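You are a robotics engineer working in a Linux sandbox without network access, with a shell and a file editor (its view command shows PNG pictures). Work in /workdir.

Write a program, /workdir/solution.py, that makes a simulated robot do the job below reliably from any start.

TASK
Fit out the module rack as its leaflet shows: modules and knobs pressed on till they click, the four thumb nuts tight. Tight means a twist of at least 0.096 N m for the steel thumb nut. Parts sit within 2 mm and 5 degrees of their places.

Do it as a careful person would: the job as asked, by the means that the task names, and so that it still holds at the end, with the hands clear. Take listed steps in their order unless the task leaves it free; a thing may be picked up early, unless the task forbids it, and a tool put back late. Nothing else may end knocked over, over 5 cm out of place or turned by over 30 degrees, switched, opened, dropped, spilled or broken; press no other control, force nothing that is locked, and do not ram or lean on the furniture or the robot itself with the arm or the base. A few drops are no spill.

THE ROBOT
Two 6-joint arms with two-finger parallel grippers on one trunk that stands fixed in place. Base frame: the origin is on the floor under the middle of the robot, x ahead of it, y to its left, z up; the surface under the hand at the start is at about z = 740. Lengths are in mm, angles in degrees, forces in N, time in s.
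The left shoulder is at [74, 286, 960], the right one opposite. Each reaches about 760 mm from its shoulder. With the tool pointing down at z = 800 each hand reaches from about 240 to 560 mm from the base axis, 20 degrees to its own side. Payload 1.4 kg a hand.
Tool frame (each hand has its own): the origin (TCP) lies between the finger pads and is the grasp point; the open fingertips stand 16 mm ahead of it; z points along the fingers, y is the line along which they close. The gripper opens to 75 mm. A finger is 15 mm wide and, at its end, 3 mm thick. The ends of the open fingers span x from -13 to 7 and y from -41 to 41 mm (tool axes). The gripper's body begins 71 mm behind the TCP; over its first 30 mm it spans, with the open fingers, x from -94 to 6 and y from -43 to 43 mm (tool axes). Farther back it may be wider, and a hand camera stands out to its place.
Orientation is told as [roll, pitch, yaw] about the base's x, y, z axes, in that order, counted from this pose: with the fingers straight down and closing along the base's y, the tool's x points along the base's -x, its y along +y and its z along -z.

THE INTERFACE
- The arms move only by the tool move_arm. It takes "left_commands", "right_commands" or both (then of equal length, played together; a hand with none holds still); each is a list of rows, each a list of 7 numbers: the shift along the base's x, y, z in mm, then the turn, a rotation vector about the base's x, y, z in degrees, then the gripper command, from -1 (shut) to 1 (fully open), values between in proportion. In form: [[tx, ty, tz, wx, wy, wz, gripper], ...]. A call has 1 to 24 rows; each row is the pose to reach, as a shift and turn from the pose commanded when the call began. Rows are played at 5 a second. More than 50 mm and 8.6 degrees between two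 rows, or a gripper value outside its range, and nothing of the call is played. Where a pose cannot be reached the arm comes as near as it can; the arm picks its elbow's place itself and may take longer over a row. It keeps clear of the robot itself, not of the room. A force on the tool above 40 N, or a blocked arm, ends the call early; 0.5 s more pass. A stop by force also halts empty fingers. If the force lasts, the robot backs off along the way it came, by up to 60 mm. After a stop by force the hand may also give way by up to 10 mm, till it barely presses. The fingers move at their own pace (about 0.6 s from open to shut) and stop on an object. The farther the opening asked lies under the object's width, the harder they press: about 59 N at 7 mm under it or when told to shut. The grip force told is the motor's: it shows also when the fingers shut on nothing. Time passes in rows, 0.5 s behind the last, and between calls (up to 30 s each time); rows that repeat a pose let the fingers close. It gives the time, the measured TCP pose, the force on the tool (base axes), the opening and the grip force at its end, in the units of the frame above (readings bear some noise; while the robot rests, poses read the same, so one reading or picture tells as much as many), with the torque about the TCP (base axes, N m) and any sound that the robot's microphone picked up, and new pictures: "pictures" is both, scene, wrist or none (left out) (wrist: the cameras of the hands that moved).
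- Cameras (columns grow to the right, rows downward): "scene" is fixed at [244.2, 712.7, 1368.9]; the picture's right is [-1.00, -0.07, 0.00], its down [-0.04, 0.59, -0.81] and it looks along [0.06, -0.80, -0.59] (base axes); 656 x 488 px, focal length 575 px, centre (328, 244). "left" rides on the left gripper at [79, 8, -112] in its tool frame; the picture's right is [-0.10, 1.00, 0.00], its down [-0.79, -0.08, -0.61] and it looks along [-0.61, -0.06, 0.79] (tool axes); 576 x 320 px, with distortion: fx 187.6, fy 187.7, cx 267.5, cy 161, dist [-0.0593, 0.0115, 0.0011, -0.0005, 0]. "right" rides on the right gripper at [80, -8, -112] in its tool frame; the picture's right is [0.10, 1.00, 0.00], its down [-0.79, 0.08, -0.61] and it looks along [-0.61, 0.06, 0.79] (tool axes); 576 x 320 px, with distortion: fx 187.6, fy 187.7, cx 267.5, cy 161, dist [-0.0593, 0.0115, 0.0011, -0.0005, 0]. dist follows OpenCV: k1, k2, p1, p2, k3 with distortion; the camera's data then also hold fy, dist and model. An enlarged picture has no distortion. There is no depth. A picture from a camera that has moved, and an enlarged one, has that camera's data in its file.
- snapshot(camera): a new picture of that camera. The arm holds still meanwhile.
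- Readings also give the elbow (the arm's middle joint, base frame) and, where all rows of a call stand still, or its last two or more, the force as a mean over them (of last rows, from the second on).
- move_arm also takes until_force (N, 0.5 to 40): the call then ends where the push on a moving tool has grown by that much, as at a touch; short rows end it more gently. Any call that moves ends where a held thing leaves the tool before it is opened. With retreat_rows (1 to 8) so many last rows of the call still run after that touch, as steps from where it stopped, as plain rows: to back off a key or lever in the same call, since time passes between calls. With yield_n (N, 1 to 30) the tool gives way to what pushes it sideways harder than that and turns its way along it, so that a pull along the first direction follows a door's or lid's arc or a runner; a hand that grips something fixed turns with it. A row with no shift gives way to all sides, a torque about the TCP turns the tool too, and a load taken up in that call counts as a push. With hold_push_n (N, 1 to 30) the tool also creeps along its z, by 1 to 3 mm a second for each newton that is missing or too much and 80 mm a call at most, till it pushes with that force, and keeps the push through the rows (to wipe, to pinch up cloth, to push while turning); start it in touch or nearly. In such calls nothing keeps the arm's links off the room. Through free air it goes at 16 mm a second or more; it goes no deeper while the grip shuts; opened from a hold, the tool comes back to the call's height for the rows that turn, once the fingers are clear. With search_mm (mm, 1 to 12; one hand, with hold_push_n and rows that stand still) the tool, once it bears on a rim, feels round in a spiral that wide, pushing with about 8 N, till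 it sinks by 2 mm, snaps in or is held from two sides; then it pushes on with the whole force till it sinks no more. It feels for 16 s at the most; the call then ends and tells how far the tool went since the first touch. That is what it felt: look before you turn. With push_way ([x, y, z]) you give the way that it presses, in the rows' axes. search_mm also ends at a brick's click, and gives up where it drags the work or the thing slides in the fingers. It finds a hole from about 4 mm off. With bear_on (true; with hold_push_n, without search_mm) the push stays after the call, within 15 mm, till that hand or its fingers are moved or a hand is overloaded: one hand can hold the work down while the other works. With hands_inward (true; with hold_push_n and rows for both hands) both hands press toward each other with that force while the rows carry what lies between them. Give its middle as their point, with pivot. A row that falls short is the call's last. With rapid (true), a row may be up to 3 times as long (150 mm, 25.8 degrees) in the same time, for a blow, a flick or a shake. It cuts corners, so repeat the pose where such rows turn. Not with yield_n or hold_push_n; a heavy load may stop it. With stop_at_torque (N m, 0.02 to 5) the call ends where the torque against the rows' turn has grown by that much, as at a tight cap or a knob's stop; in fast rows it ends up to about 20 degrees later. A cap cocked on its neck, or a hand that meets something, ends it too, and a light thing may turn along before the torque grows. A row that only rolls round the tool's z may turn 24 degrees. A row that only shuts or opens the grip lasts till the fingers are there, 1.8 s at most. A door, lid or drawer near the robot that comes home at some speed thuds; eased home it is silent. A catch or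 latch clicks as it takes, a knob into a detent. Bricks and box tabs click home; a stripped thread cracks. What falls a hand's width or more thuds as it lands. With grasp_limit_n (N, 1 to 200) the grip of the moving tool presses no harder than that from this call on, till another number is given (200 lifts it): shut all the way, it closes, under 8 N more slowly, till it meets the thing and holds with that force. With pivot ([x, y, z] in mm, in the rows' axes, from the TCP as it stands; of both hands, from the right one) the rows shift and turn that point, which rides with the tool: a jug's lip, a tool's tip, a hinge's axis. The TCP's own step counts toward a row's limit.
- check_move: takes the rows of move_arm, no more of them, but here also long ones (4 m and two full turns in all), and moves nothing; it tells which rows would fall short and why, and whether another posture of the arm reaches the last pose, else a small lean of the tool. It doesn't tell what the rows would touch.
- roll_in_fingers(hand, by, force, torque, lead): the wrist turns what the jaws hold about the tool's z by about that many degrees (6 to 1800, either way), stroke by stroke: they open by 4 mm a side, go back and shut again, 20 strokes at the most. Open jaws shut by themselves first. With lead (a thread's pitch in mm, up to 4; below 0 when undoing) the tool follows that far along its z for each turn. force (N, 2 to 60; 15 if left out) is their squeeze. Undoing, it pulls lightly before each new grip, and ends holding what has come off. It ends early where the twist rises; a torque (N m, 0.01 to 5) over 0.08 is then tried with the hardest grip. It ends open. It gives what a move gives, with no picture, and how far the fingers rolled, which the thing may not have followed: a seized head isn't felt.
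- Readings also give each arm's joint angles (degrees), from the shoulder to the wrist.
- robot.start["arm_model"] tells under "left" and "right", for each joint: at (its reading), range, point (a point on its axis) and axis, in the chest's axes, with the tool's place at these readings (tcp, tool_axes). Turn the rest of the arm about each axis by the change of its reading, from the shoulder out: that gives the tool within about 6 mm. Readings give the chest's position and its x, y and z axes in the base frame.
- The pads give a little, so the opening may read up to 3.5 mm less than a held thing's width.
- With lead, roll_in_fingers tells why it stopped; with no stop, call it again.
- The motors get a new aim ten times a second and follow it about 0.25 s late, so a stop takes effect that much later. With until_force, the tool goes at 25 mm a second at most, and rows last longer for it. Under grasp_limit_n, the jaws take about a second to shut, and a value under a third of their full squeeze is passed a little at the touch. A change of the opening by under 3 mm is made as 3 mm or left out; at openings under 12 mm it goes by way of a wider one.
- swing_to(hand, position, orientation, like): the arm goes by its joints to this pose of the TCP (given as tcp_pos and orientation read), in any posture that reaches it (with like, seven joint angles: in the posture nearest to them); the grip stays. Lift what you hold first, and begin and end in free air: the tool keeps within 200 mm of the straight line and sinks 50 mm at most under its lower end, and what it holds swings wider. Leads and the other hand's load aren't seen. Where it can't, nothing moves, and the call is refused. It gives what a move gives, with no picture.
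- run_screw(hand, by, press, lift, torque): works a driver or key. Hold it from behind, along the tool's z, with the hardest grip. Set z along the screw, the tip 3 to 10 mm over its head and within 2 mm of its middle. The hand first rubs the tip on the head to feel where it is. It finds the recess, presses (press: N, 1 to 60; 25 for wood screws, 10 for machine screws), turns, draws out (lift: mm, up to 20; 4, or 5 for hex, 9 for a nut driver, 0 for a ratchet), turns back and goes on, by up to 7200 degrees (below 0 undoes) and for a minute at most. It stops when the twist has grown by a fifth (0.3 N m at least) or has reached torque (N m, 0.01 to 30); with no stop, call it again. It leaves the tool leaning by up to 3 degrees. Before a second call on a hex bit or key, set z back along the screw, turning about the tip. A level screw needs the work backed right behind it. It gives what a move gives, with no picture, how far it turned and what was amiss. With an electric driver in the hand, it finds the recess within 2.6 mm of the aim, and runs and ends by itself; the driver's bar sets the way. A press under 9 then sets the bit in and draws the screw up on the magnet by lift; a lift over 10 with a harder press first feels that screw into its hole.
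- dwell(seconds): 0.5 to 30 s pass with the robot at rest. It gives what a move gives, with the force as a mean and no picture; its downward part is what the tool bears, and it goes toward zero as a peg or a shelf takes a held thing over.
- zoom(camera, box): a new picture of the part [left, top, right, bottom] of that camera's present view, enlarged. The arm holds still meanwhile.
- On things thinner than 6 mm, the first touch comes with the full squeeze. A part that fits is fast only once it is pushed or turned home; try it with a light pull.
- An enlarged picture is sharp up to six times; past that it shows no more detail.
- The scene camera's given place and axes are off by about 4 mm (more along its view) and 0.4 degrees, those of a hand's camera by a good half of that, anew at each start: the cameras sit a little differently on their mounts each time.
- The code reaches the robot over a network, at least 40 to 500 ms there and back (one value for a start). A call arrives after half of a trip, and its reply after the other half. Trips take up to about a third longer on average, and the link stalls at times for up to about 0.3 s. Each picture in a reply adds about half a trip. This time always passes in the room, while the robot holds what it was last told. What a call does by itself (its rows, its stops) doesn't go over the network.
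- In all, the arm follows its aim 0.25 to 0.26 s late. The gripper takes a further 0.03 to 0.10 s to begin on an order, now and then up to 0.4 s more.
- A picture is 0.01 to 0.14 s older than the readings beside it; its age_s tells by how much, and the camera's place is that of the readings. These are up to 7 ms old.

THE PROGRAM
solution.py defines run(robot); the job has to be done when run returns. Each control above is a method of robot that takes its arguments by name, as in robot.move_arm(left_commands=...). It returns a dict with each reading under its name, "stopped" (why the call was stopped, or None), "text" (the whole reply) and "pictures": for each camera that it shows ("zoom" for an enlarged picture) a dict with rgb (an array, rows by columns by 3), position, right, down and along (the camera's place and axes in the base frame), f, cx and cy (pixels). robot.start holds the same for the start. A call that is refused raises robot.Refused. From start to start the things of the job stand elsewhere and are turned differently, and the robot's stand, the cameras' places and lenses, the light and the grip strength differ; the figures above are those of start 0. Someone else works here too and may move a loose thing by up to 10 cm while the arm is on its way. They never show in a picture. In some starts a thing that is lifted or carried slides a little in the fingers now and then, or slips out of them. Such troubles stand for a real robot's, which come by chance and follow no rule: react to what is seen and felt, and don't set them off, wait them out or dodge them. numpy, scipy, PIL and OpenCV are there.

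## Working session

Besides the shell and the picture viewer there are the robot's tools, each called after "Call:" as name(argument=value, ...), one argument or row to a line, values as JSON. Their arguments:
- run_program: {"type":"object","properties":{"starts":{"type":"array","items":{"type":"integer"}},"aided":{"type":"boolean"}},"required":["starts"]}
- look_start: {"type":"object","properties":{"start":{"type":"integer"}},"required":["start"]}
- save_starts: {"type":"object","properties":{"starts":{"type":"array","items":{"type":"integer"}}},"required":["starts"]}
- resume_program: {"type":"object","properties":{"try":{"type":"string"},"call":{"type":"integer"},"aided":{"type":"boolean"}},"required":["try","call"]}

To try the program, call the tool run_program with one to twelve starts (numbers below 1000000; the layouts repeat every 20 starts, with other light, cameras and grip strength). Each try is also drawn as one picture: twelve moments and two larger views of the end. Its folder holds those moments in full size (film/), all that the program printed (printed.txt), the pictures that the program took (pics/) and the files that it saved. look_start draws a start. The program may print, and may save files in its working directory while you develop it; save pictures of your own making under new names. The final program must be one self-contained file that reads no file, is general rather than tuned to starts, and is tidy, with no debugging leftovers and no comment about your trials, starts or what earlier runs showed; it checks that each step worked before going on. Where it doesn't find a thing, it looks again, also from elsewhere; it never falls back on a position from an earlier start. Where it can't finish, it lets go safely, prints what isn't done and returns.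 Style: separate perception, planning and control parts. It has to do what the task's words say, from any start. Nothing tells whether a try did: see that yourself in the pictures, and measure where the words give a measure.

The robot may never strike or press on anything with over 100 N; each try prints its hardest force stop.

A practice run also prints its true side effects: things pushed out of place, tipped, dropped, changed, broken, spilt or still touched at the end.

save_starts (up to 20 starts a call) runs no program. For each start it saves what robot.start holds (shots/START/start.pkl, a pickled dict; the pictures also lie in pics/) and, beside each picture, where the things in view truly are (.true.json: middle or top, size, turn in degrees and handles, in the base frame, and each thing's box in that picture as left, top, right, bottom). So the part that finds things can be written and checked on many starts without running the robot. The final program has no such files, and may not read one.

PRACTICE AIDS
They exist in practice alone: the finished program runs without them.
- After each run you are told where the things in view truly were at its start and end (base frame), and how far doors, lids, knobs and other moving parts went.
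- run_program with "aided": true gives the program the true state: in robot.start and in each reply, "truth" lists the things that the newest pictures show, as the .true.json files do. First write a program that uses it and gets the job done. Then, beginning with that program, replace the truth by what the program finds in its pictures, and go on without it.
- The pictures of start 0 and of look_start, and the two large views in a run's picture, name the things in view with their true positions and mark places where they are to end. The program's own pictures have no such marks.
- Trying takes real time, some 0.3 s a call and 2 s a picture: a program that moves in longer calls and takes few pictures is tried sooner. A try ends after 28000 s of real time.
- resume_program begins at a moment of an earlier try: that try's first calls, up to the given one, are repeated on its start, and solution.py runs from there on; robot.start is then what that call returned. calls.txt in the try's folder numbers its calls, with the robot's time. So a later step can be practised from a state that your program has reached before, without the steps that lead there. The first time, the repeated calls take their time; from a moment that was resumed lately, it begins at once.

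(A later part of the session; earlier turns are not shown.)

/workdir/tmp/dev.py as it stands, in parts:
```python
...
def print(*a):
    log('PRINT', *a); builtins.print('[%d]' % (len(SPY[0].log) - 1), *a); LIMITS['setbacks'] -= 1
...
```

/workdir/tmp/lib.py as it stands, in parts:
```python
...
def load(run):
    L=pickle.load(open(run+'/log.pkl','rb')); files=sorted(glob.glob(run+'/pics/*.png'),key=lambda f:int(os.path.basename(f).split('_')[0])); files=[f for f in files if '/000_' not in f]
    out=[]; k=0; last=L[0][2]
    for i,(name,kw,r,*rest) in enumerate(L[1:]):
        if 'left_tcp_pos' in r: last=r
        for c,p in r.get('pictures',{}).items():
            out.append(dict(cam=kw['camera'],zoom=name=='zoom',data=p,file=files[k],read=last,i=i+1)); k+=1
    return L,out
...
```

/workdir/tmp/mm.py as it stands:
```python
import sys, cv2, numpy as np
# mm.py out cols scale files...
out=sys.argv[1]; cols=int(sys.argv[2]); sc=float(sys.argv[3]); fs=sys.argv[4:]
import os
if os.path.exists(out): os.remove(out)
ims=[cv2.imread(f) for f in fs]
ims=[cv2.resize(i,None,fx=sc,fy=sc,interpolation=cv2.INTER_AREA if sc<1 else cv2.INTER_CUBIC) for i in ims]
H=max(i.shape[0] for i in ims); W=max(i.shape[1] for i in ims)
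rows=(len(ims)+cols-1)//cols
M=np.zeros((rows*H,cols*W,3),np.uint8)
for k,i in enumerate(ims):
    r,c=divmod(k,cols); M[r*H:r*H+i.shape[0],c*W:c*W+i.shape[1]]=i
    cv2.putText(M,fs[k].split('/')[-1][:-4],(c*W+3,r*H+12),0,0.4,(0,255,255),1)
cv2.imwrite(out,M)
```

View /workdir/tmp/a.png

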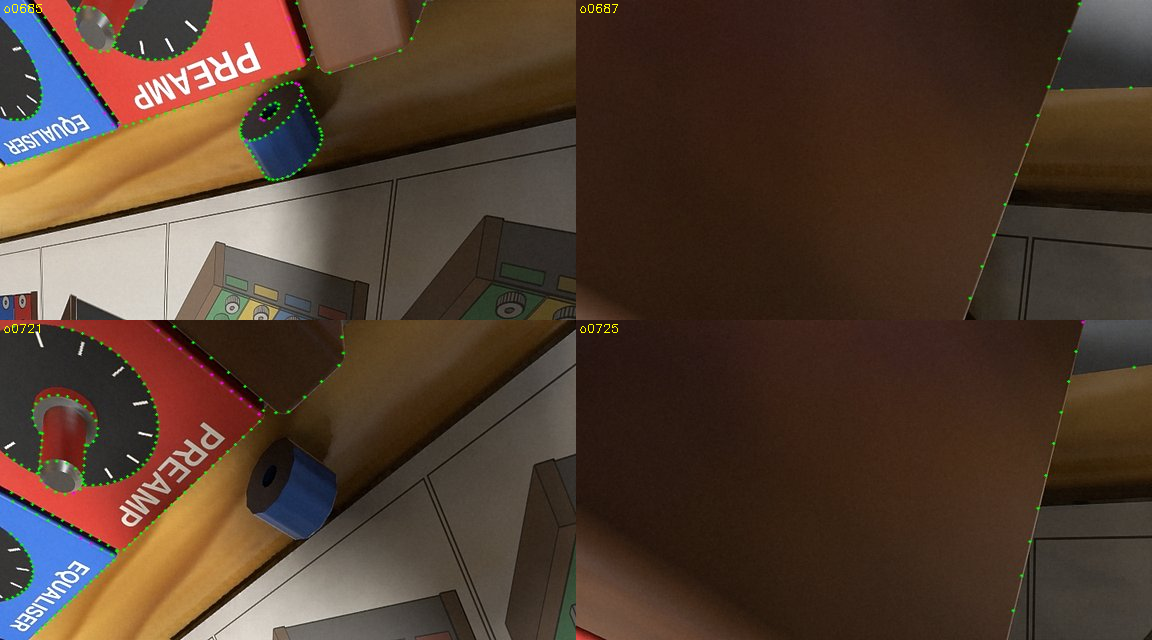

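```bash
cd /workdir; awk -F'[][]' '$2>=355 && $2<=420' runs/024_start114/trace.txt | grep -v "verdict" | cut -c1-190 | head -50; echo; grep -v "verdict\|  see \|  go \|  dip " runs/024_start118/trace.txt | cut -c1-170 | tail -42
```

```text
[355]     see l f922 cam [ 0.2 -0.   0.3 -0.1  0.   0. ] R0.72 rm0.78 bm0.78 tn0.65 blk0.79
[355]    height -0.20
[355] FIT nut red True 720.20 cpu 5.10
[356]  PLAN thumb nut via cost 24.3 right w18/34 yaw1 tilt16 roll30 -> [-120.   19.   -0.] a0 yaw80 tilt19 roll0 cpu 1
[360]     see r f527 cam [ 0.  0.  0. -0. -0. -0.] R0.20 ym0.08 gm0.04 tn0.28
[361]    go [ 1.5  1.5 -0.2 -0.1 -0.1  0.2]
[362]     see r f730 cam [ 0.  -0.2 -1.2  0.1 -0.   0. ] R0.62 gm0.16
[363]    go [ -3.9  -0.6 -10.8  -0.4   1.2   0. ]
[364]    dip [-3.6 -0.3  1.7  0.5  0.9  0.2] F[-3.6 -1.7  3.5] Mz -0.05 op 34.5
[365]    dip [ 1.   0.2  4.   0.3 -0.5 -0.1] F[0.2 0.  1.8] Mz -0.04 op 34.5
[366]    dip [-1.2 -1.6  4.3 -0.1  0.3 -0. ] F[-5.4 -1.5  4.3] Mz -0.09 op 34.5
[367]    fingers F[ 1.8 -0.1  1.3] Mz 0.01 op 0.0 moved [5.9 2.2 0.5]
[368]    fingers F[-2.5 -2.1  2.2] Mz -0.02 op 33.8 moved [-0.4  2.1  0.3]
[368] PRINT Setback: the fingers did not close on the thumb nut as planned.
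[369]  PLAN thumb nut via cost 22.3 right w18/34 yaw19 tilt45 roll0 -> [ -60. -210.   12.] a104 yaw128 tilt-31 roll0 cpu 1
[372]     see r f521 cam [ 0.1  0.   0.1  0.  -0.  -0. ] tn0.17 tn0.29
[372] PRINT Setback: the thumb nut is not as it was last seen.
[372]  PLAN thumb nut final cost 3.0 left w18/34 yaw-21 tilt22 roll-0 -> [-60.  21.  66.] a0 yaw-29 tilt23 roll0 cpu 0
[377]     see l f528 cam [-0.1 -0.6  0.2 -0.   0.1 -0. ] R0.80 gm0.78 tn0.79 bsk0.84
[378]    go [ 0.5  0.4  1.6 -0.1 -0.1  0.3]
[379]     see l f734 cam [ 0.8  0.2  0.  -0.   0.   0. ] R0.87 tn0.74 bsk0.86
[380]    dip [-0.3  0.3 -0.6  0.2  0.1 -0.1] F[-1.   0.4  2.2] Mz 0.03 op 34.3
[381]    fingers F[ 2.  -1.9  1.7] Mz 0.01 op 17.7 moved [ 0.5 -0.5 -0.3]
[382]     see l f740 cam [-0.2 -0.4 -0.3 -0.   0.  -0. ] R0.84 tn0.77 held [-0.6  0.  -0.3 -0.   0.5  0. ]
[384]     see l f740 cam [-0.2  0.5 -0.3  0.1  0.1  0.1] R0.86 B0.84 tn0.81 tn0.80 held [ 0.  -0.  -0.1 -0.   0.4  0. ]
[384]  PICKED thumb nut [-0.7  0.  -1.3 -0.1  1.   0. ] 780.20
[386]     see l f357 cam [-0.2  0.2  0.3  0.  -0.2  0.2] R0.78 B0.85 rm0.79 bm0.78 ym0.74 gm0.77 tn0.83 tn0.78 bsk0.88 held [ 0.  -0.1 -0.1  0.1  0.2 -0. ]
[387]    go [ 0.6  0.3  1.3 -0.3 -0.2 -0. ]
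[388]     see l f738 cam [-0.1 -0.4  0.2 -0.   0.  -0.1] R0.76 rm0.79 bm0.73 ym0.79 gm0.80 tn0.70 tn0.77 held [ 0.   0.1  0.  -0.2  0.1  0.1]
[389]    go [ 0.3 -0.1  0.5 -0.  -0.2 -0.1]
[390]     see l f739 cam [ 0.1 -0.1 -0.1 -0.   0.  -0. ] R0.75 rm0.79 bm0.73 ym0.80 gm0.81 tn0.69 tn0.72 held [ 0.  -0.   0.   0.2  0.  -0.1]
[391]    dip [ 0.  -1.8  0.5 -0.1 -0.2  0. ] gap [1.8 1.2 8.9] F[ 1.1 -0.1  6.7] Mz 0.05 op 17.7
[391]    felt 0.85
[392]    go [-2.7  3.4 -5.6  0.4  1.   0. ]
[393]     see l f739 cam [ 0.   0.3 -0.   0.   0.1  0. ] R0.76 rm0.76 bm0.73 ym0.80 gm0.81 tn0.68 tn0.72 held [-0.1 -0.  -0.1  0.2 -0.1 -0.1]
[394]    dip [ 1.2 -2.2  0.1 -0.2 -0.5  0.1] gap [ 1.3 -2.3  8.5] F[0.8 0.2 4.3] Mz -0.02 op 17.7
[395]    dip [ 0.2 -3.4 -0.6 -0.4 -0.4 -0.1] gap [-0.3 -2.4  7.9] F[ 2.  -1.1  5.4] Mz 0.06 op 17.7
[396]    dip [ 1.4 -1.5 -1.2 -0.4 -0.6 -0. ] gap [1.  0.4 7.2] F[ 0.7 -1.1  3.7] Mz 0.01 op 17.7
[397]    dip [ 2.   0.6 -0.7 -0.2 -0.5  0. ] gap [1.3 2.4 7.2] F[ 2.4 -1.2  5.6] Mz 0.0 op 17.7
[398]    dip [ 3.1 -0.3  0.6 -0.3 -0.6  0.3] gap [2.2 0.9 7.9] F[-0.2  1.   4.6] Mz -0.02 op 17.7
[399]    dip [ 2.1 -1.4 -2.4 -0.2 -0.7 -0.2] gap [ 0.6 -0.4  4.9] F[1.  0.2 1.9] Mz 0.03 op 17.7
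[400]    press (3.0,) [ 0.1 -0.2  0.7 -0.2 -0.7 -0.2] gap [ 0.3 -0.3  4.5] F[-1.2  1.4  0.1] Mz 0.0 op 17.7
[402]    press (1.0,) [ 0.  -0.   0.1 -0.  -0.   0. ] gap [-2.3 -2.5  3.8] F[0.9 0.9 1.1] Mz 0.01 op 17.7
[403]    fingers F[ 1.2 -0.5  1.1] Mz 0.0 op 26.9 moved [0.2 0.3 0.2]
[403]  MOUNTED thumb nut False 811.90
[404]    go [ 1.2 -0.2  1.5 -0.1 -0.3  0.1]
[405]     see l f734 cam [ 1.5  1.3 -0.7 -0.  -0.2  0.1] R0.74 B0.86 rm0.77 bm0.82 ym0.81 gm0.78 tn0.69 tn0.72 rlk0.85 ylk0.77 ysk0.87
[405]    height 4.51
[405]  STROKES left 15 yaw77 tilt8 roll0 yaw-133 tilt8 roll0
[408]    go [ 1.3 -2.9  1.8 -0.2 -0.6 -0.3]

[75] SEARCHED 4 161.60 cpu 1.86
[84]  examined red module REFUTED [ 102.4 -228.    18. ]
[86] SEARCHED 4 193.60 cpu 2.61
[95]  examined red module [ 102.  -228.3   18.8] a90 0.78
[95]  PLAN none red module cpu 0.06
[95]  PLAN none red module cpu 0.06
[95] PRINT Setback: no hand can bring the red module to its place.
[95] SEARCHED 4 216.70 cpu 2.10
[103]  examined red module [ 101.9 -228.6   18.7] a90 0.80
[103]  PLAN none red module cpu 0.04
[103]  PLAN none red module cpu 0.04
[103] PRINT Setback: no hand can bring the red module to its place.
[103] SEARCHED 4 242.70 cpu 1.53
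[105]  examined red module [ 102.1 -228.4   18.2] a90 0.86
[105]  PLAN none red module cpu 0.04
[105]  PLAN none red module cpu 0.04
[105] PRINT Setback: no hand can bring the red module to its place.
[105] SEARCHED 4 249.50 cpu 1.59
[114]  examined red module [ 102.1 -228.4   18.6] a90 0.81
[114]  PLAN none red module cpu 0.04
[114]  PLAN none red module cpu 0.04
[114] PRINT Setback: no hand can bring the red module to its place.
[114] SEARCHED 4 269.10 cpu 1.65
[121]  examined red module [ 102.3 -228.5   18.3] a90 0.83
[121]  PLAN none red module cpu 0.04
[121]  PLAN none red module cpu 0.04
[121] PRINT Setback: no hand can bring the red module to its place.
[121] SEARCHED 4 292.50 cpu 1.49
[127]  examined red module [ 103.7 -228.7   18.3] a90 0.80
[127]  PLAN none red module cpu 0.04
[127]  PLAN none red module cpu 0.04
[127] PRINT Setback: no hand can bring the red module to its place.
[127] SEARCHED 4 307.70 cpu 1.46
[131]  examined red module REFUTED [ 102.1 -228.5   18.4]
[137] SEARCHED 4 329.50 cpu 3.06
[145]  examined red module [ 102.3 -228.8   18.6] a90 0.77
[145]  PLAN none red module cpu 0.04
[145]  PLAN none red module cpu 0.04
[145] PRINT Setback: no hand can bring the red module to its place.
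[145] SEARCHED 4 346.70 cpu 2.47
[145] ABORT
[145] END 346.70 cpu 101.37
```

```bash
cd /workdir; grep "PLAN\|PRINT\|SET\|PICKED\|examined red\|FIT\| ! " runs/024_start119/trace.txt | cut -c1-190 | head -90
```

```text
[75]  examined red module [  74.1 -284.7   19.8] a88 0.91
[75]  PLAN red module via cost 21.2 right w8/21 yaw94 tilt2 roll0 -> [   3. -227.   18.] a88 yaw-88 tilt2 roll-0 cpu 0
[86]  PICKED red module [ 1.3  0.  -0.2 -0.2  0.  -0.2] 197.60
[95]  SET red module 215.20
[97]  examined red module [   3.4 -261.8   19.5] a88 0.91
[97]  PLAN red module via cost 20.3 right w8/21 yaw-88 tilt2 roll0 -> [   3. -227.   18.] a88 yaw-88 tilt2 roll-0 cpu 0
[107]  PICKED red module [ 0.1  0.1 -1.6  0.2  0.2 -0.1] 233.50
[114]  SET red module 243.00
[120]  examined red module [   2.1 -262.7   19.6] a88 0.94
[120]  PLAN red module via cost 20.3 right w8/21 yaw-88 tilt2 roll0 -> [   3. -227.   18.] a88 yaw-88 tilt2 roll-0 cpu 0
[130]  PICKED red module [-0.2  0.1 -2.   0.1  0.2 -0. ] 272.60
[137]  SET red module 282.10
[141]  examined red module [   1.1 -261.3   19.7] a88 0.90
[141]  PLAN red module via cost 20.3 right w8/21 yaw-88 tilt2 roll-0 -> [   3. -227.   18.] a88 yaw-88 tilt2 roll-0 cpu 0
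[152]  PICKED red module [-1.3  0.3 -2.3 -0.  -0.1  0.1] 308.60
[159]  SET red module 318.30
[164]  examined red module [   0.5 -261.2   19.6] a88 0.92
[164]  PLAN red module via cost 20.3 right w8/21 yaw-88 tilt2 roll-0 -> [   3. -227.   18.] a88 yaw-88 tilt2 roll-0 cpu 0
[175]  PICKED red module [ 0.4  0.3 -2.1  0.2  0.2  0.2] 346.60
[182]  SET red module 356.00
[187]  examined red module [   2.4 -262.7   19.7] a88 0.88
[187]  PLAN red module via cost 20.3 right w8/21 yaw-88 tilt2 roll0 -> [   3. -227.   18.] a88 yaw-88 tilt2 roll-0 cpu 0
[197]     ! {'stopped': 'stopped in row 8 (right hand): the held thing left the tool; the commanded pose is now the measured one'}
[197] PRINT Setback: the right arm stopped: stopped in row 8 (right hand): the held thing left the tool; the commanded pose is now the measured one.
[205]  examined red module [  -0.4 -281.4   19.5] a88 0.92
[205]  PLAN red module via cost 20.4 right w8/21 yaw-86 tilt2 roll-0 -> [   3. -227.   18.] a88 yaw-88 tilt2 roll-0 cpu 0
[216]  PICKED red module [ 0.5  0.1 -1.8  0.1  0.2 -0.1] 416.30
[223]  SET red module 426.10
[225]  examined red module [   1.4 -263.3   19.4] a88 0.90
[225]  PLAN red module via cost 20.3 right w8/21 yaw-88 tilt2 roll-0 -> [   3. -227.   18.] a88 yaw-88 tilt2 roll-0 cpu 0
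[235]  PICKED red module [-0.4  0.3 -2.6  0.  -0.1  0.1] 444.30
[242]  SET red module 453.70
[246]  examined red module [   1.  -262.3   19.7] a88 0.89
[246]  PLAN red module via cost 20.3 right w8/21 yaw-88 tilt2 roll0 -> [   3. -227.   18.] a88 yaw-88 tilt2 roll-0 cpu 0
[254]     ! {'stopped': 'stopped in row 8 (right hand): the held thing left the tool; the commanded pose is now the measured one'}
[254] PRINT Setback: the right arm stopped: stopped in row 8 (right hand): the held thing left the tool; the commanded pose is now the measured one.
[254] FIT module red False 477.40 cpu 28.02
[259]  PLAN blue module final cost 4.4 left w26/39 yaw1 tilt30 roll1 -> [-0. 21. 13.] a0 yaw1 tilt30 roll-0 cpu 0
[271]  PICKED blue module [-1.3 -0.2 -1.6  0.   0.  -0.1] 507.10
[282]     ! {'heard': 'snap'}
[285] FIT module blue True 526.50 cpu 3.35
[290]  examined red module [  -3.  -285.8   19.7] a88 0.80
[290]  PLAN red module via cost 21.6 right w8/21 yaw-86 tilt2 roll-0 -> [   3. -227.   18.] a88 yaw-88 tilt2 roll-0 cpu 0
[300]  PICKED red module [ 0.4  0.2 -1.1  0.2  0.1  0. ] 554.30
[307]  SET red module 564.50
[309]  examined red module [   0.5 -262.7   19.4] a88 0.86
[309]  PLAN red module via cost 21.5 right w8/21 yaw-88 tilt2 roll0 -> [   3. -228.   18.] a88 yaw-88 tilt2 roll-0 cpu 0
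[320]  PICKED red module [-2.2  0.5 -1.6  0.1 -0.1  0.3] 584.80
[327]  SET red module 594.30
[331]  examined red module [   0.6 -261.4   19.6] a88 0.88
[331]  PLAN red module via cost 21.5 right w8/21 yaw-88 tilt2 roll0 -> [   3. -228.   18.] a88 yaw-88 tilt2 roll-0 cpu 0
[341]  PICKED red module [ 0.1  0.2 -1.5  0.2  0.4  0.1] 619.20
[349]  SET red module 630.80
[353]  examined red module [   0.6 -263.4   19.9] a88 0.86
[353]  PLAN red module via cost 21.5 right w8/21 yaw-88 tilt2 roll-0 -> [   3. -228.   18.] a88 yaw-88 tilt2 roll-0 cpu 0
[363]  PICKED red module [-0.6  0.2 -1.2  0.3  0.1  0.1] 654.00
[371]  SET red module 665.60
[375]  examined red module [   3.8 -265.1   19. ] a88 0.72
[375]  PLAN red module via cost 21.5 right w8/21 yaw-88 tilt2 roll0 -> [   3. -228.   18.] a88 yaw-88 tilt2 roll-0 cpu 0
[387]  PICKED red module [-2.6  0.3  0.1  0.4  0.3  0.1] 689.80
[394]  SET red module 699.40
[400]  examined red module [   3.2 -263.5   19.8] a88 0.88
[400]  PLAN red module via cost 21.5 right w8/21 yaw-88 tilt2 roll-0 -> [   3. -228.   18.] a88 yaw-88 tilt2 roll-0 cpu 0
[409]  PICKED red module [-0.   0.6 -1.7 -0.   0.1  0.4] 725.00
[417]  SET red module 736.70
[419]  examined red module [   2.3 -265.1   19.9] a88 0.79
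[419]  PLAN red module via cost 21.5 right w8/21 yaw-89 tilt2 roll-0 -> [   3. -228.   18.] a88 yaw-88 tilt2 roll-0 cpu 0
[428]  PICKED red module [ 0.2  0.3 -1.3  0.   0.1  0.1] 755.90
[435]  SET red module 765.40
[437]  examined red module [   1.6 -263.2   19.4] a88 0.91
[437]  PLAN red module via cost 21.5 right w8/21 yaw-88 tilt2 roll0 -> [   3. -228.   18.] a88 yaw-88 tilt2 roll-0 cpu 0
[450]  PICKED red module [ 1.5 -0.   0.7 -0.  -0.2 -0.1] 790.40
[457]  SET red module 800.00
[459]  examined red module [   2.4 -261.9   20. ] a88 0.89
[459]  PLAN red module via cost 21.5 right w8/21 yaw-88 tilt2 roll-0 -> [   3. -228.   18.] a88 yaw-88 tilt2 roll-0 cpu 0
[468]  PICKED red module [-0.7  0.5 -0.9  0.2  0.   0.3] 821.30
[475]  SET red module 830.80
[475] FIT module red False 830.80 cpu 23.71
[476] PRINT Not done: module (red), module (yellow), module (green), nut (red), nut (blue), nut (yellow), nut (green), large (red), large (blue), large (yellow), large (green), small (red), 
```

```bash
cd /workdir; ls -t tmp/*.py | head -40 | tr '\n' ' '; echo; grep -l "Planner" tmp/*.py; python3 - <<'E'
import json
d=json.load(open('shots/18/pics/000_scene.true.json'))
for t in d['things']: print(t)
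E
```

```text
tmp/q6.py tmp/e.py tmp/lib.py tmp/dev.py tmp/ed1.py tmp/q5.py tmp/q4.py tmp/q3.py tmp/q2.py tmp/q1.py tmp/tq.py tmp/rp.py tmp/d10.py tmp/d9.py tmp/d8.py tmp/d7.py tmp/d6.py tmp/d5.py tmp/d4.py tmp/d3.py tmp/d2.py tmp/mem.py tmp/layouts.py tmp/sv.py tmp/d1.py tmp/mk.py tmp/pl.py tmp/pk2.py tmp/t5.py tmp/pk.py tmp/e4.py tmp/e2.py tmp/ex.py tmp/e3.py tmp/last.py tmp/plot.py tmp/t4.py tmp/t3.py tmp/t2.py tmp/e1.py 
tmp/dev.py
tmp/mem.py
tmp/pl.py
{'name': 'red module', 'centre': [613.0, -158.0, 769.0], 'size': [41.0, 136.0, 73.0], 'yaw': 3.0, 'tilt': 90, 'foot_top_z': [748.0, 789.0], 'box': [265, 179, 312, 209]}
{'name': 'large red knob', 'centre': [355.0, 134.0, 758.0], 'size': [22.0, 22.0, 17.0], 'yaw': 91.0, 'tilt': 0, 'foot_top_z': [750.0, 767.0], 'box': [322, 335, 338, 354]}
{'name': 'small red knob', 'centre': [380.0, -57.0, 758.0], 'size': [16.0, 16.0, 17.0], 'yaw': -174.0, 'tilt': 0, 'foot_top_z': [750.0, 767.0], 'box': [372, 256, 382, 270]}
{'name': 'steel thumb nut', 'centre': [338.0, 190.0, 756.0], 'size': [19.0, 19.0, 13.0], 'yaw': -69.0, 'tilt': 0, 'foot_top_z': [750.0, 763.0], 'box': [313, 368, 327, 383]}
{'name': 'blue module', 'centre': [498.0, 217.0, 770.0], 'size': [41.0, 136.0, 73.0], 'yaw': -91.0, 'tilt': 88, 'foot_top_z': [748.0, 791.0], 'box': [168, 302, 257, 374]}
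{'name': 'large blue knob', 'centre': [359.0, 76.0, 758.0], 'size': [22.0, 22.0, 17.0], 'yaw': -112.0, 'tilt': 0, 'foot_top_z': [750.0, 767.0], 'box': [340, 309, 355, 327]}
{'name': 'small blue knob', 'centre': [315.0, -188.0, 758.0], 'size': [16.0, 16.0, 17.0], 'yaw': 95.0, 'tilt': 0, 'foot_top_z': [750.0, 767.0], 'box': [441, 226, 451, 239]}
{'name': 'steel thumb nut', 'centre': [614.0, 132.0, 756.0], 'size': [19.0, 19.0, 13.0], 'yaw': 105.0, 'tilt': 0, 'foot_top_z': [750.0, 763.0], 'box': [184, 276, 189, 287]}
{'name': 'yellow module', 'centre': [503.0, -91.0, 770.0], 'size': [41.0, 136.0, 73.0], 'yaw': -68.0, 'tilt': 88, 'foot_top_z': [748.0, 791.0], 'box': [347, 205, 362, 241]}
{'name': 'large yellow knob', 'centre': [385.0, -98.0, 758.0], 'size': [22.0, 22.0, 17.0], 'yaw': -1.0, 'tilt': 0, 'foot_top_z': [750.0, 767.0], 'box': [379, 240, 393, 256]}
{'name': 'small yellow knob', 'centre': [394.0, 186.0, 758.0], 'size': [16.0, 16.0, 17.0], 'yaw': -164.0, 'tilt': 0, 'foot_top_z': [750.0, 767.0], 'box': [281, 349, 293, 365]}
{'name': 'steel thumb nut', 'centre': [350.0, 20.0, 756.0], 'size': [19.0, 19.0, 13.0], 'yaw': -160.0, 'tilt': 0, 'foot_top_z': [750.0, 763.0], 'box': [365, 291, 377, 304]}
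{'name': 'green module', 'centre': [537.0, 338.0, 770.0], 'size': [41.0, 136.0, 73.0], 'yaw': -81.0, 'tilt': 88, 'foot_top_z': [748.0, 791.0], 'box': [79, 347, 180, 420]}
{'name': 'large green knob', 'centre': [371.0, -221.0, 758.0], 'size': [22.0, 22.0, 17.0], 'yaw': -94.0, 'tilt': 0, 'foot_top_z': [750.0, 767.0], 'box': [418, 206, 431, 220]}
{'name': 'small green knob', 'centre': [307.0, 280.0, 758.0], 'size': [16.0, 16.0, 17.0], 'yaw': 62.0, 'tilt': 0, 'foot_top_z': [750.0, 767.0], 'box': [296, 424, 310, 443]}
{'name': 'steel thumb nut', 'centre': [371.0, 248.0, 756.0], 'size': [19.0, 19.0, 13.0], 'yaw': 106.0, 'tilt': 0, 'foot_top_z': [750.0, 763.0], 'box': [268, 387, 283, 403]}
```

```bash
cd /workdir; python3 tmp/mm.py tmp/a.png 2 1 runs/024_start118/o0095.jpg runs/024_start118/o0105.jpg runs/024_start114/o0360.jpg runs/024_start114/o0362.jpg runs/024_start119/o0141.jpg runs/024_start119/o0164.jpg
```

```text
(no output)
```

View /workdir/tmp/a.png

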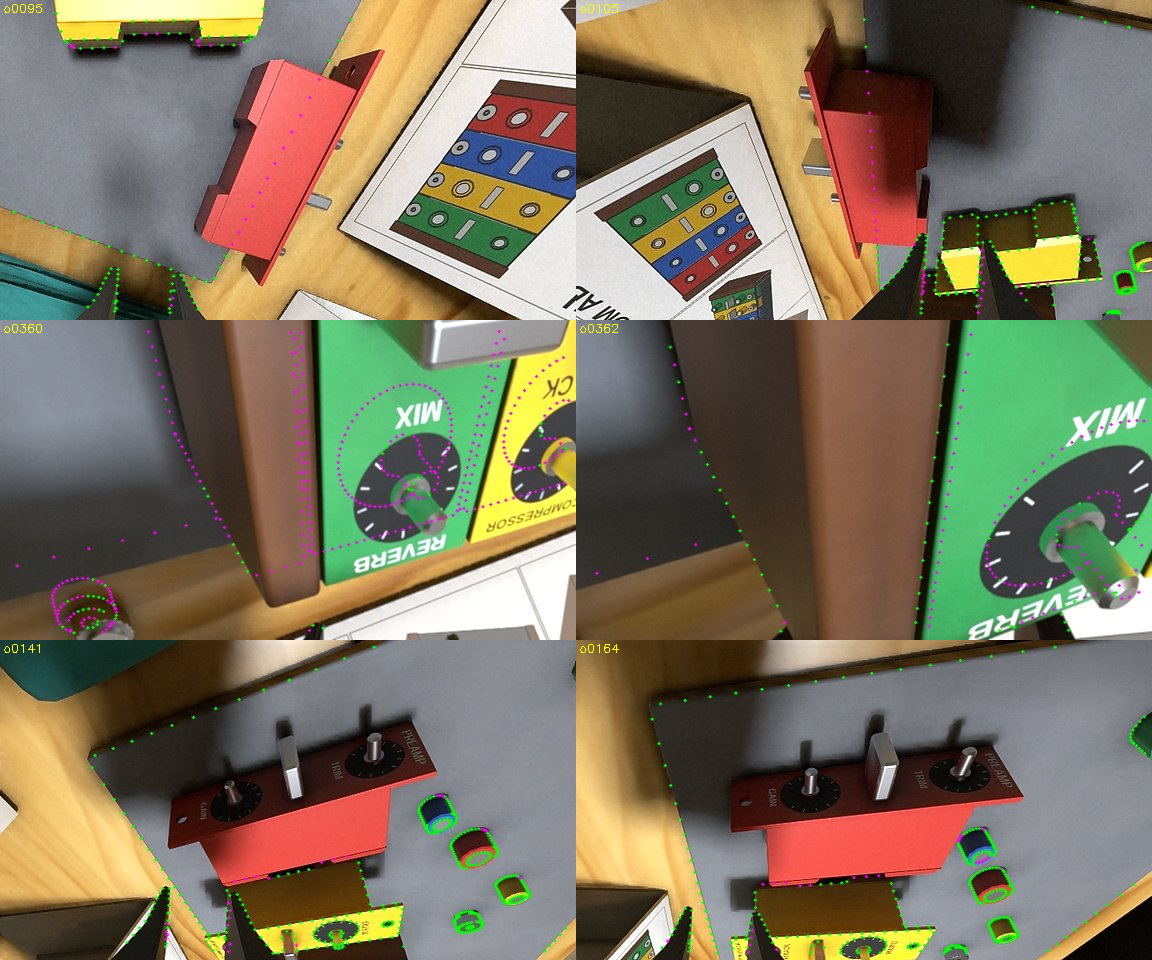

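```bash
cd /workdir; cat tmp/pl.py; cat src/p0_geom.py | sed -n 95,182p
```

```text
exec(open('/workdir/tmp/t4.py').read().split("if __name__")[0])
def true_world(s,variant=0):
    st=pickle.load(open(f'/workdir/shots/{s}/start.pkl','rb'))
    w=World({h:inverse(readpose(st,h))@camera_pose(st['pictures'][h]) for h in HANDS})
    for h in HANDS: w.arm_moved(h,PARKED*[SIDE[h],1,1,1,1,1])
    c=np.eye(6)*1e-4; w.put(w.rack,pose((*RACKS[s],750)),c); w.put(w.board,pose((RACKS[s][0]-60,RACKS[s][1],750)),c); nuts=iter(w.nuts)
    for t in truth_of(s):
        n=t['name'].split()
        if n[-1]=='module': th=w.modules[n[0]]; R=rots(2,(t['yaw']+90)*DEG)@rots(0,-t['tilt']*DEG)
        elif n[-1] in('knob','nut'):
            th=next(nuts) if n[-1]=='nut' else [k for k in w.knobs if (k.kind,k.colour)==(n[0],n[1])][0]
            yaw=t['yaw']+90*variant
            if 20<t['tilt']<60: yaw=(-90 if abs(t['centre'][0]-RACKS[s][0]+225)<15 else 0)
            R=rots(2,yaw*DEG)@rots(0,t['tilt']*DEG)
        else: continue
        T=pose(np.array(t['centre'])-R@th.shape.middle,R); w.put(th,T,c)
    return w
def desc(m):
    g=m.grasp; R=g.tool[:3,:3]; T=m.target@inverse(g.held)
    return f"{g.hand[0]}{m.cost:.0f}(t{np.arcsin(-R[2,0])/DEG:.0f} r{np.arcsin(R[2,1])/DEG:.0f} w{g.width:.0f}+{g.opening-g.width:.0f}>t{np.arcsin(-T[2,0])/DEG:.0f}{'' if m.final else ' @%d,%d'%tuple(m.target[:2,3])+'a%d'%round(np.arccos(np.clip(m.target[2,2],-1,1))/DEG)})"
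if __name__=='__main__':
  for s in map(int,sys.argv[2:]):
    w=true_world(s,int(sys.argv[1])); rng=np.random.default_rng(0); hand='left'; t0=time.time(); out=[]; n=0
    jobs=[(w.modules[c],c) for c in COLOURS]+list(zip(sorted(w.nuts,key=lambda n:-w.pose(n)[1,3] if n.found else 0),COLOURS))+[(k,k.colour) for k in w.knobs]
    for th,c in jobs:
        if not th.found: out.append(f'{th}:unknown'); continue
        seat=seat_of(w,th,c); d=[]; p0=w.middle(th)
        if not seat.base.found or (seat.base is not w.rack and not seat.base.fitted): continue
        for k in range(4):
            m=Planner(w,th,seat,hand).next_move()
            if m is None: d.append('NONE'); break
            d.append(desc(m)); hand=m.grasp.hand; n+=1
            if m.final: w.put(th,seat.local,np.eye(6),seat.base); th.fitted=True; break
            r=min(rests(th),key=lambda r:np.abs(r.turn[2]-m.target[2,:3]).sum()); w.put(th,resting(th.shape,m.target[:3,:3]@r.turn.T@r.settled,carry(m.target,th.shape.middle),750),np.eye(6))
        if th.kind=='nut' and th.fitted:
            r=plan_strokes(w,th)
            if r is None or len(r[1])<11: d.append('strokes %s'%(r and len(r[1])))
        if len(d)>1 or m is None or m.cost>8: out.append(f'{th}{p0.round().astype(int)}: '+' '.join(d))
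    print(s,RACKS[s],'moves',n,'cpu %.0f'%(time.time()-t0)); print('\n'.join('    '+o for o in out),flush=True)
    axis = np.cross(a, b)
    if np.linalg.norm(axis) < 1e-9:
        axis = np.cross(a, EX if abs(unit(a)[0]) < 0.9 else EY)
    return rot(unit(axis) * angle_between(a, b))


def wrapped(angle):
    return (angle + np.pi) % (2 * np.pi) - np.pi


def rots(axis, angles):
    """Turns about one coordinate axis (0, 1 or 2), for an array of angles."""
    angles = np.asarray(angles, float)
    i, j = (axis + 1) % 3, (axis + 2) % 3
    R = np.zeros(angles.shape + (3, 3))
    R[..., axis, axis] = 1
    R[..., i, i] = R[..., j, j] = np.cos(angles)
    R[..., j, i] = np.sin(angles)
    R[..., i, j] = -R[..., j, i]
    return R


TOOL_DOWN = np.diag([-1.0, 1.0, -1.0])
TOOL_ON_WRIST = np.array([[0, 0, 1.0], [0, 1, 0], [-1, 0, 0]])
TCP_FROM_WRIST = np.array([44.0, 0.0, 166.3])
SHOULDER_OUT, SHOULDER_Z, UPPER_ARM, FOREARM, FOREARM_RISE, WRIST = 20.0, 960.0, 264.0, 245.0, 60.0, 74.0
# The joint ranges, less a reserve; the elbow is kept short of full stretch.
JOINT_LOW = np.array([-140, -84, -66, -86, -84, -115]) * DEG
JOINT_HIGH = np.array([140, 114, 82, 86.5, 84, 115]) * DEG


def tool_axes(yaw, tilt):
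    """Tool axes with a level closing line. A positive tilt lowers the camera's side of the hand."""
    return rots(2, yaw) @ rots(1, -np.asarray(tilt, float)) @ TOOL_DOWN


def arm_base(hand):
    return np.array([60.0, 300.0 * SIDE[hand], 0.0])


def joint_frames(hand, q):
    """A point on each joint's axis, the axes, and the tool's pose."""
    turn = rots(2, q[0])
    upper, fore, wrist = (turn @ rots(1, a) for a in np.cumsum(q[1:4]))
    hand_axes = wrist @ rots(2, q[4])
    R = hand_axes @ rots(0, q[5]) @ TOOL_ON_WRIST
    foot = arm_base(hand) + SHOULDER_Z * EZ
    shoulder = foot + SHOULDER_OUT * turn[:, 0]
    elbow = shoulder + UPPER_ARM * upper[:, 2]
    fore_end = elbow + fore @ [FOREARM, 0, FOREARM_RISE]
    centre = fore_end + WRIST * wrist[:, 0]
    points = np.array([foot, shoulder, elbow, fore_end, centre, centre])
    axes = np.array([EZ, turn[:, 1], turn[:, 1], turn[:, 1], wrist[:, 2], hand_axes[:, 0]])
    return points, axes, pose(centre + R @ TCP_FROM_WRIST, R)


def forward(hand, q):
    return joint_frames(hand, q)[2]


def jacobian(hand, q):
    points, axes, T = joint_frames(hand, q)
    return np.hstack([np.cross(axes, T[:3, 3] - points), axes]).T


def joints_for(hand, T):
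    """Joint angles for one tool pose or a stack of them; NaN where the arm is too short."""
    R = T[..., :3, :3]
    centre = T[..., :3, 3] - R @ TCP_FROM_WRIST - arm_base(hand)
    q0 = np.arctan2(centre[..., 1], centre[..., 0])
    M = rots(2, -q0) @ R @ TOOL_ON_WRIST.T
    pitch = np.arctan2(-M[..., 2, 0], M[..., 0, 0])
    pitch = np.where(pitch < -np.pi / 2, pitch + 2 * np.pi, pitch)
    out = np.hypot(centre[..., 0], centre[..., 1]) - WRIST * np.cos(pitch) - SHOULDER_OUT
    up = centre[..., 2] + WRIST * np.sin(pitch) - SHOULDER_Z
    lower = np.hypot(FOREARM, FOREARM_RISE)
    cosine = (out ** 2 + up ** 2 - UPPER_ARM ** 2 - lower ** 2) / (2 * UPPER_ARM * lower)
    bend = np.arccos(np.where(np.abs(cosine) <= 1, cosine, np.nan))
    q1 = np.arctan2(out, up) - np.arctan2(lower * np.sin(bend), UPPER_ARM + lower * np.cos(bend))
    q2 = bend + np.arctan2(FOREARM_RISE, FOREARM) - np.pi / 2
    return np.stack([q0, q1, q2, pitch - q1 - q2, np.arcsin(np.clip(M[..., 1, 0], -1, 1)),
                     np.arctan2(-M[..., 1, 2], M[..., 1, 1])], -1)


def joint_room(q):
    """How far the nearest joint is from its end; negative out of reach."""
    return np.nan_to_num(np.minimum(q - JOINT_LOW, JOINT_HIGH - q).min(-1), nan=-1.0)
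```

```bash
cd /workdir; cat src/p2_view.py
```

```text
# ======================================================================================================
# Perception: pictures and edges
# ======================================================================================================

# Hue and its spread in degrees, and the least saturation, of the coloured materials in white light.
HUES = {"red": (1, 9, 0.40), "blue": (216, 20, 0.30), "yellow": (48, 6.5, 0.50), "green": (122, 24, 0.25),
        "brown": (16, 14, 0.20), "wood": (33, 8, 0.25)}
PIXEL_MIDDLE = 0.5


def material_odds(rgb):
    """How well each white-balanced colour suits each material, from 0 to 1; the materials are the last axis."""
    flat = np.ascontiguousarray(rgb, np.float32).reshape(1, -1, 3)
    hue, saturation, value = cv2.cvtColor(np.maximum(flat, 0), cv2.COLOR_RGB2HSV)[0].T
    chroma = saturation * value
    vividness = chroma / np.minimum(value + 6, 140)             # glare adds white to a colour
    gloom = np.clip(0.9 - value / 45, 0, 0.5)                   # in deep shade any colour is possible
    odds = np.ones((len(hue), len(MATERIALS)), np.float32)
    for name, (middle, spread, least) in HUES.items():
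        off = (hue - middle + 180) % 360 - 180
        odds[:, MATERIAL[name]] = np.maximum(np.exp(-0.5 * off ** 2 / (spread ** 2 + (120 / (chroma + 2)) ** 2))
                                             * np.clip(0.5 + (vividness - least) / 0.3, 0, 1), gloom)
    plain = np.clip(0.5 + (0.27 - chroma / (value + 20)) / 0.25, 0, 1)
    odds[:, MATERIAL["grey"]] = plain
    odds[:, MATERIAL["dark"]] = np.maximum(plain, np.clip(1.5 - value / 40, 0, 1)) * np.clip(2 - value / 90, 0.2, 1)
    return odds.reshape(rgb.shape[:-1] + (len(MATERIALS),))


def white_of(rgb):
    """The colour cast of a picture that shows much of the grey board: its commonest near-neutral colour."""
    colours = cv2.blur(np.asarray(rgb, np.float32), (5, 5))[::4, ::4].reshape(-1, 3)
    colours = colours[(colours.min(1) > 45) & (colours.max(1) < 235)]
    colours /= colours.mean(1, keepdims=True)
    white = np.array([1.04, 1.0, 0.96])
    for width in np.geomspace(0.07, 0.025, 12):
        weight = np.exp(-0.5 * ((colours - white) ** 2).sum(1) / width ** 2)
        white = (weight @ colours + white) / (weight.sum() + 1)
    return white


def camera_pose(data):
    U, _, V = np.linalg.svd(np.array([data["right"], data["down"], data["along"]], float).T)
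    return pose(data["position"], U @ V)


def edge_contrast(step, brightness):
    contrast = step / (6 + 0.12 * brightness)
    return contrast ** 2 / (1 + contrast ** 2)


class Picture:
    """A picture free of distortion and colour cast, and the pose T of its camera (x right, y down, z along)."""

    def __init__(self, data, white):
        self.f, self.centre = float(data["f"]), np.array([data["cx"], data["cy"]], float) - PIXEL_MIDDLE
        image = np.asarray(data["rgb"])
        if data.get("dist") is not None:
            K = np.array([[self.f, 0, self.centre[0]], [0, self.f, self.centre[1]], [0, 0, 1]])
            lens = K.copy()
            lens[1, 1] = data.get("fy", self.f)
            image = cv2.undistort(image, lens, np.asarray(data["dist"], float), None, K)
        self.image = (image / white).astype(np.float32)
        self.T = camera_pose(data)
        self.hand = None                # the gripper's shape and pose when the picture was taken

    @property
    def size(self):
        return np.array(self.image.shape[1::-1])

    @property
    def eye(self):
        return self.T[:3, 3]

    def around(self, point, radius, grain=0.0):
        """The part that shows a ball round a point, shrunk till a pixel spans grain mm; None if it is out of view."""
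        pixel, depth = self.project(point)
        if depth < 40:
            return None
        half = 12 + 1.3 * radius * self.f / depth
        low, high = np.maximum(pixel - half, 0).astype(int), np.minimum(pixel + half, self.size).astype(int)
        scale = min(1.0, depth / (self.f * grain + 1e-9))
        if (scale * (high - low)).min() < 14:
            return None
        part = copy.copy(self)
        part.image = cv2.resize(self.image[low[1]:high[1], low[0]:high[0]], None, fx=scale, fy=scale,
                                interpolation=cv2.INTER_AREA)
        part.f, part.centre = self.f * scale, (self.centre - low + PIXEL_MIDDLE) * scale - PIXEL_MIDDLE
        return part

    def project(self, points):
        """Pixels and depths of points."""
        local = (points - self.eye) @ self.T[:3, :3]
        return self.centre + self.f * local[..., :2] / np.maximum(local[..., 2:], 1e-3), local[..., 2]

    def rays(self, pixels):
        pixels = np.asarray(pixels, float)
        flat = (pixels - self.centre) / self.f
        return unit(np.concatenate([flat, np.ones(pixels.shape[:-1] + (1,))], -1) @ self.T[:3, :3].T)

    def on_level(self, pixels, z):
        rays = self.rays(pixels)
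        return self.eye + rays * ((z - self.eye[2]) / np.minimum(rays[..., 2:], -1e-3))

    def holds(self, pixels, margin=0.0):
        return ((pixels >= margin) & (pixels <= self.size - 1 - margin)).all(-1)

    def at(self, pixels, image=None):
        pixels = np.asarray(pixels, np.float32)
        return cv2.remap(self.image if image is None else image, pixels[..., 0], pixels[..., 1], cv2.INTER_LINEAR,
                         borderMode=cv2.BORDER_REPLICATE)


def cast(origin, rays, solids):
    """Traces unit rays through (shape, pose) pairs: distance, pair's number, solid's number and material."""
    distance = np.full(len(rays), np.inf)
    owner, part, material = np.full(len(rays), -1), np.full(len(rays), -1), np.zeros(len(rays), int)
    for k, (shape, T) in enumerate(solids):
        to_middle = carry(T, shape.middle) - origin
        gap = to_middle @ to_middle - shape.radius ** 2
        near = np.flatnonzero(rays @ to_middle > np.sqrt(gap)) if gap > 0 else np.arange(len(rays))
        if len(near):
            t, solid = shape.hits((origin - T[:3, 3]) @ T[:3, :3], rays[near] @ T[:3, :3])
            closer = t < distance[near]
            near, solid = near[closer], solid[closer]
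            distance[near], owner[near], part[near], material[near] = t[closer], k, solid, shape.materials[solid]
    return distance, owner, part, material


class Edges:
    """Points on those edges of some solids that a picture should show, and where it does show them."""

    CHOICES = 3

    def __init__(self, picture, solids, wanted, pitch=9.0):
        self.picture = picture
        eye, found = picture.eye, []
        for k in wanted:
            shape, T = solids[k]
            span = max(np.linalg.norm(carry(T, shape.middle) - eye), 0.8 * shape.radius)
            spacing = np.clip(pitch * span / picture.f, shape.radius / 40, shape.radius / 5)
            points, tangents, steps = shape.edge_points(carry(inverse(T), eye), spacing)
            found.append((carry(T, points), tangents @ T[:3, :3].T, points + steps, np.full(len(points), k)))
        points, tangents, local, owner = (np.concatenate(column) for column in zip(*found))
        pixels, depth = picture.project(points)
        along = picture.project(points + 0.1 * tangents)[0] - pixels
        keep = picture.holds(pixels, 6) & (depth > 30) & (np.linalg.norm(along, axis=1) * depth > 0.02 * picture.f)
        points, local, owner, pixels, along = points[keep], local[keep], owner[keep], pixels[keep], unit(along[keep])
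        normal = np.c_[-along[:, 1], along[:, 0]]
        probes = pixels + np.array([0, -2, 2, -5, 5])[:, None, None] * normal
        distance, hit, part, material = (a.reshape(5, -1) for a in
                                         cast(eye, picture.rays(probes.reshape(-1, 2)), solids))
        range_ = np.linalg.norm(points - eye, axis=1)
        shown = (distance[0] > range_ - 0.4) & ~((distance[3:] < range_ - 12) & (hit[3:] != owner)).any(0)
        outline = np.abs(np.minimum(distance[1], 5e3) - np.minimum(distance[2], 5e3)) > 4 + 12 * range_ / picture.f
        crease = (material[1] == material[2]) & ~outline & (hit[1] == hit[2])
        shown &= ~(crease & (part[1] != part[2]))
        self.local, self.owner, self.normal, self.range = local[shown], owner[shown], normal[shown], range_[shown]
        self.round = np.array([not shape.corners for shape, _ in solids])[self.owner]
        self.trust = np.where(material[1] == material[2], np.where(crease, 0.3, 0.6), 1.0)[shown]
        self.before, self.after = material[1][shown], material[2][shown]
        self.darker_first = 1.0 * (self.before == MATERIAL["dark"]) - (self.after == MATERIAL["dark"])
        self.pixels = picture.project(self.points([T for _, T in solids]))[0]
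        self.offset = self.strength = np.zeros((len(self.pixels), self.CHOICES))

    def points(self, poses):
        T = np.asarray(poses)[self.owner]
        return np.einsum("nij,nj->ni", T[:, :3, :3], self.local) + T[:, :3, 3]

    def search(self, reach):
        """Finds the best steps in colour along each normal, judged by the materials that belong on both sides."""
        if len(self.pixels) == 0:
            return self
        widest = int(np.ceil(np.max(reach)))
        across = np.arange(-widest - 4, widest + 5)
        line = self.pixels[:, None] + across[None, :, None] * self.normal[:, None]
        tangent = np.c_[self.normal[:, 1], -self.normal[:, 0]][:, None]
        profile = sum(self.picture.at(line + k * tangent) for k in (-1.5, -0.5, 0.5, 1.5)) / 4
        width, rows = profile.shape[1] - 6, np.arange(len(line))
        one, two, three = (profile[:, 3 + k:3 + k + width] - profile[:, 3 - k:3 - k + width] for k in (1, 2, 3))
        step = np.linalg.norm(0.55 * one + 0.35 * two + 0.1 * three, axis=2)
        near, far = (profile[:, :width] + profile[:, 1:width + 1]) / 2, (profile[:, 5:-1] + profile[:, 6:]) / 2
        suits = ((0.1 + 0.9 * material_odds(near)[rows, :, self.before])
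                 * (0.1 + 0.9 * material_odds(far)[rows, :, self.after]))
        suits *= np.where((far - near).sum(2) * self.darker_first[:, None] < 0, 0.3, 1.0)
        score = (suits * edge_contrast(step, (near + far).mean(2)))[:, 1:-1]
        left, middle, right = step[:, :-2], step[:, 1:-1], step[:, 2:]
        score *= ((middle > left) & (middle >= right) & self.picture.holds(line[:, 4:-4], 2)
                  & (np.abs(across[4:-4]) <= np.reshape(reach, (-1, 1))))
        exact = across[4:-4] + 0.5 * (left - right) / np.minimum(left - 2 * middle + right, -1e-6)
        best = np.argsort(-score, axis=1)[:, :self.CHOICES]
        self.strength = np.take_along_axis(score, best, 1)
        self.offset = np.where(self.strength > 0, np.take_along_axis(exact, best, 1), 0.0)
        return self

    def compare(self, poses, sigma):
        """For each point: its miss of its likeliest edge in pixels, the weight of that match, and the rate at
        which a twist of its solid moves it across the edge."""
        picture, points = self.picture, self.points(poses)
        pixels, depth = picture.project(points)
        slant = -((pixels - picture.centre) * self.normal).sum(1) / picture.f
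        rate = (np.c_[self.normal, slant] * (picture.f / np.maximum(depth, 1))[:, None]) @ picture.T[:3, :3].T
        miss = self.offset - ((pixels - self.pixels) * self.normal).sum(1, keepdims=True)
        odds = self.strength * np.exp(-0.5 * (miss / np.reshape(sigma, (-1, 1))) ** 2)
        total = odds.sum(1)
        frames = np.asarray(poses)[self.owner, :3]
        turning, spin = np.cross(points - frames[..., 3], rate), frames[..., 2] * self.round[:, None]
        turning -= spin * (turning * spin).sum(1, keepdims=True)        # a round thing looks the same however it is spun
        return (odds * miss).sum(1) / (total + 1e-9), total / (total + 0.12), np.c_[rate, turning]

    def noise(self):
        """The error of a point in pixels. Those of one solid err together, so many count for no more than a few."""
        counts = np.bincount(self.owner, self.trust)[self.owner]
        return np.hypot(0.35, 0.12 * self.picture.f / self.range) * np.sqrt((1 + counts / 25) / self.trust)
```

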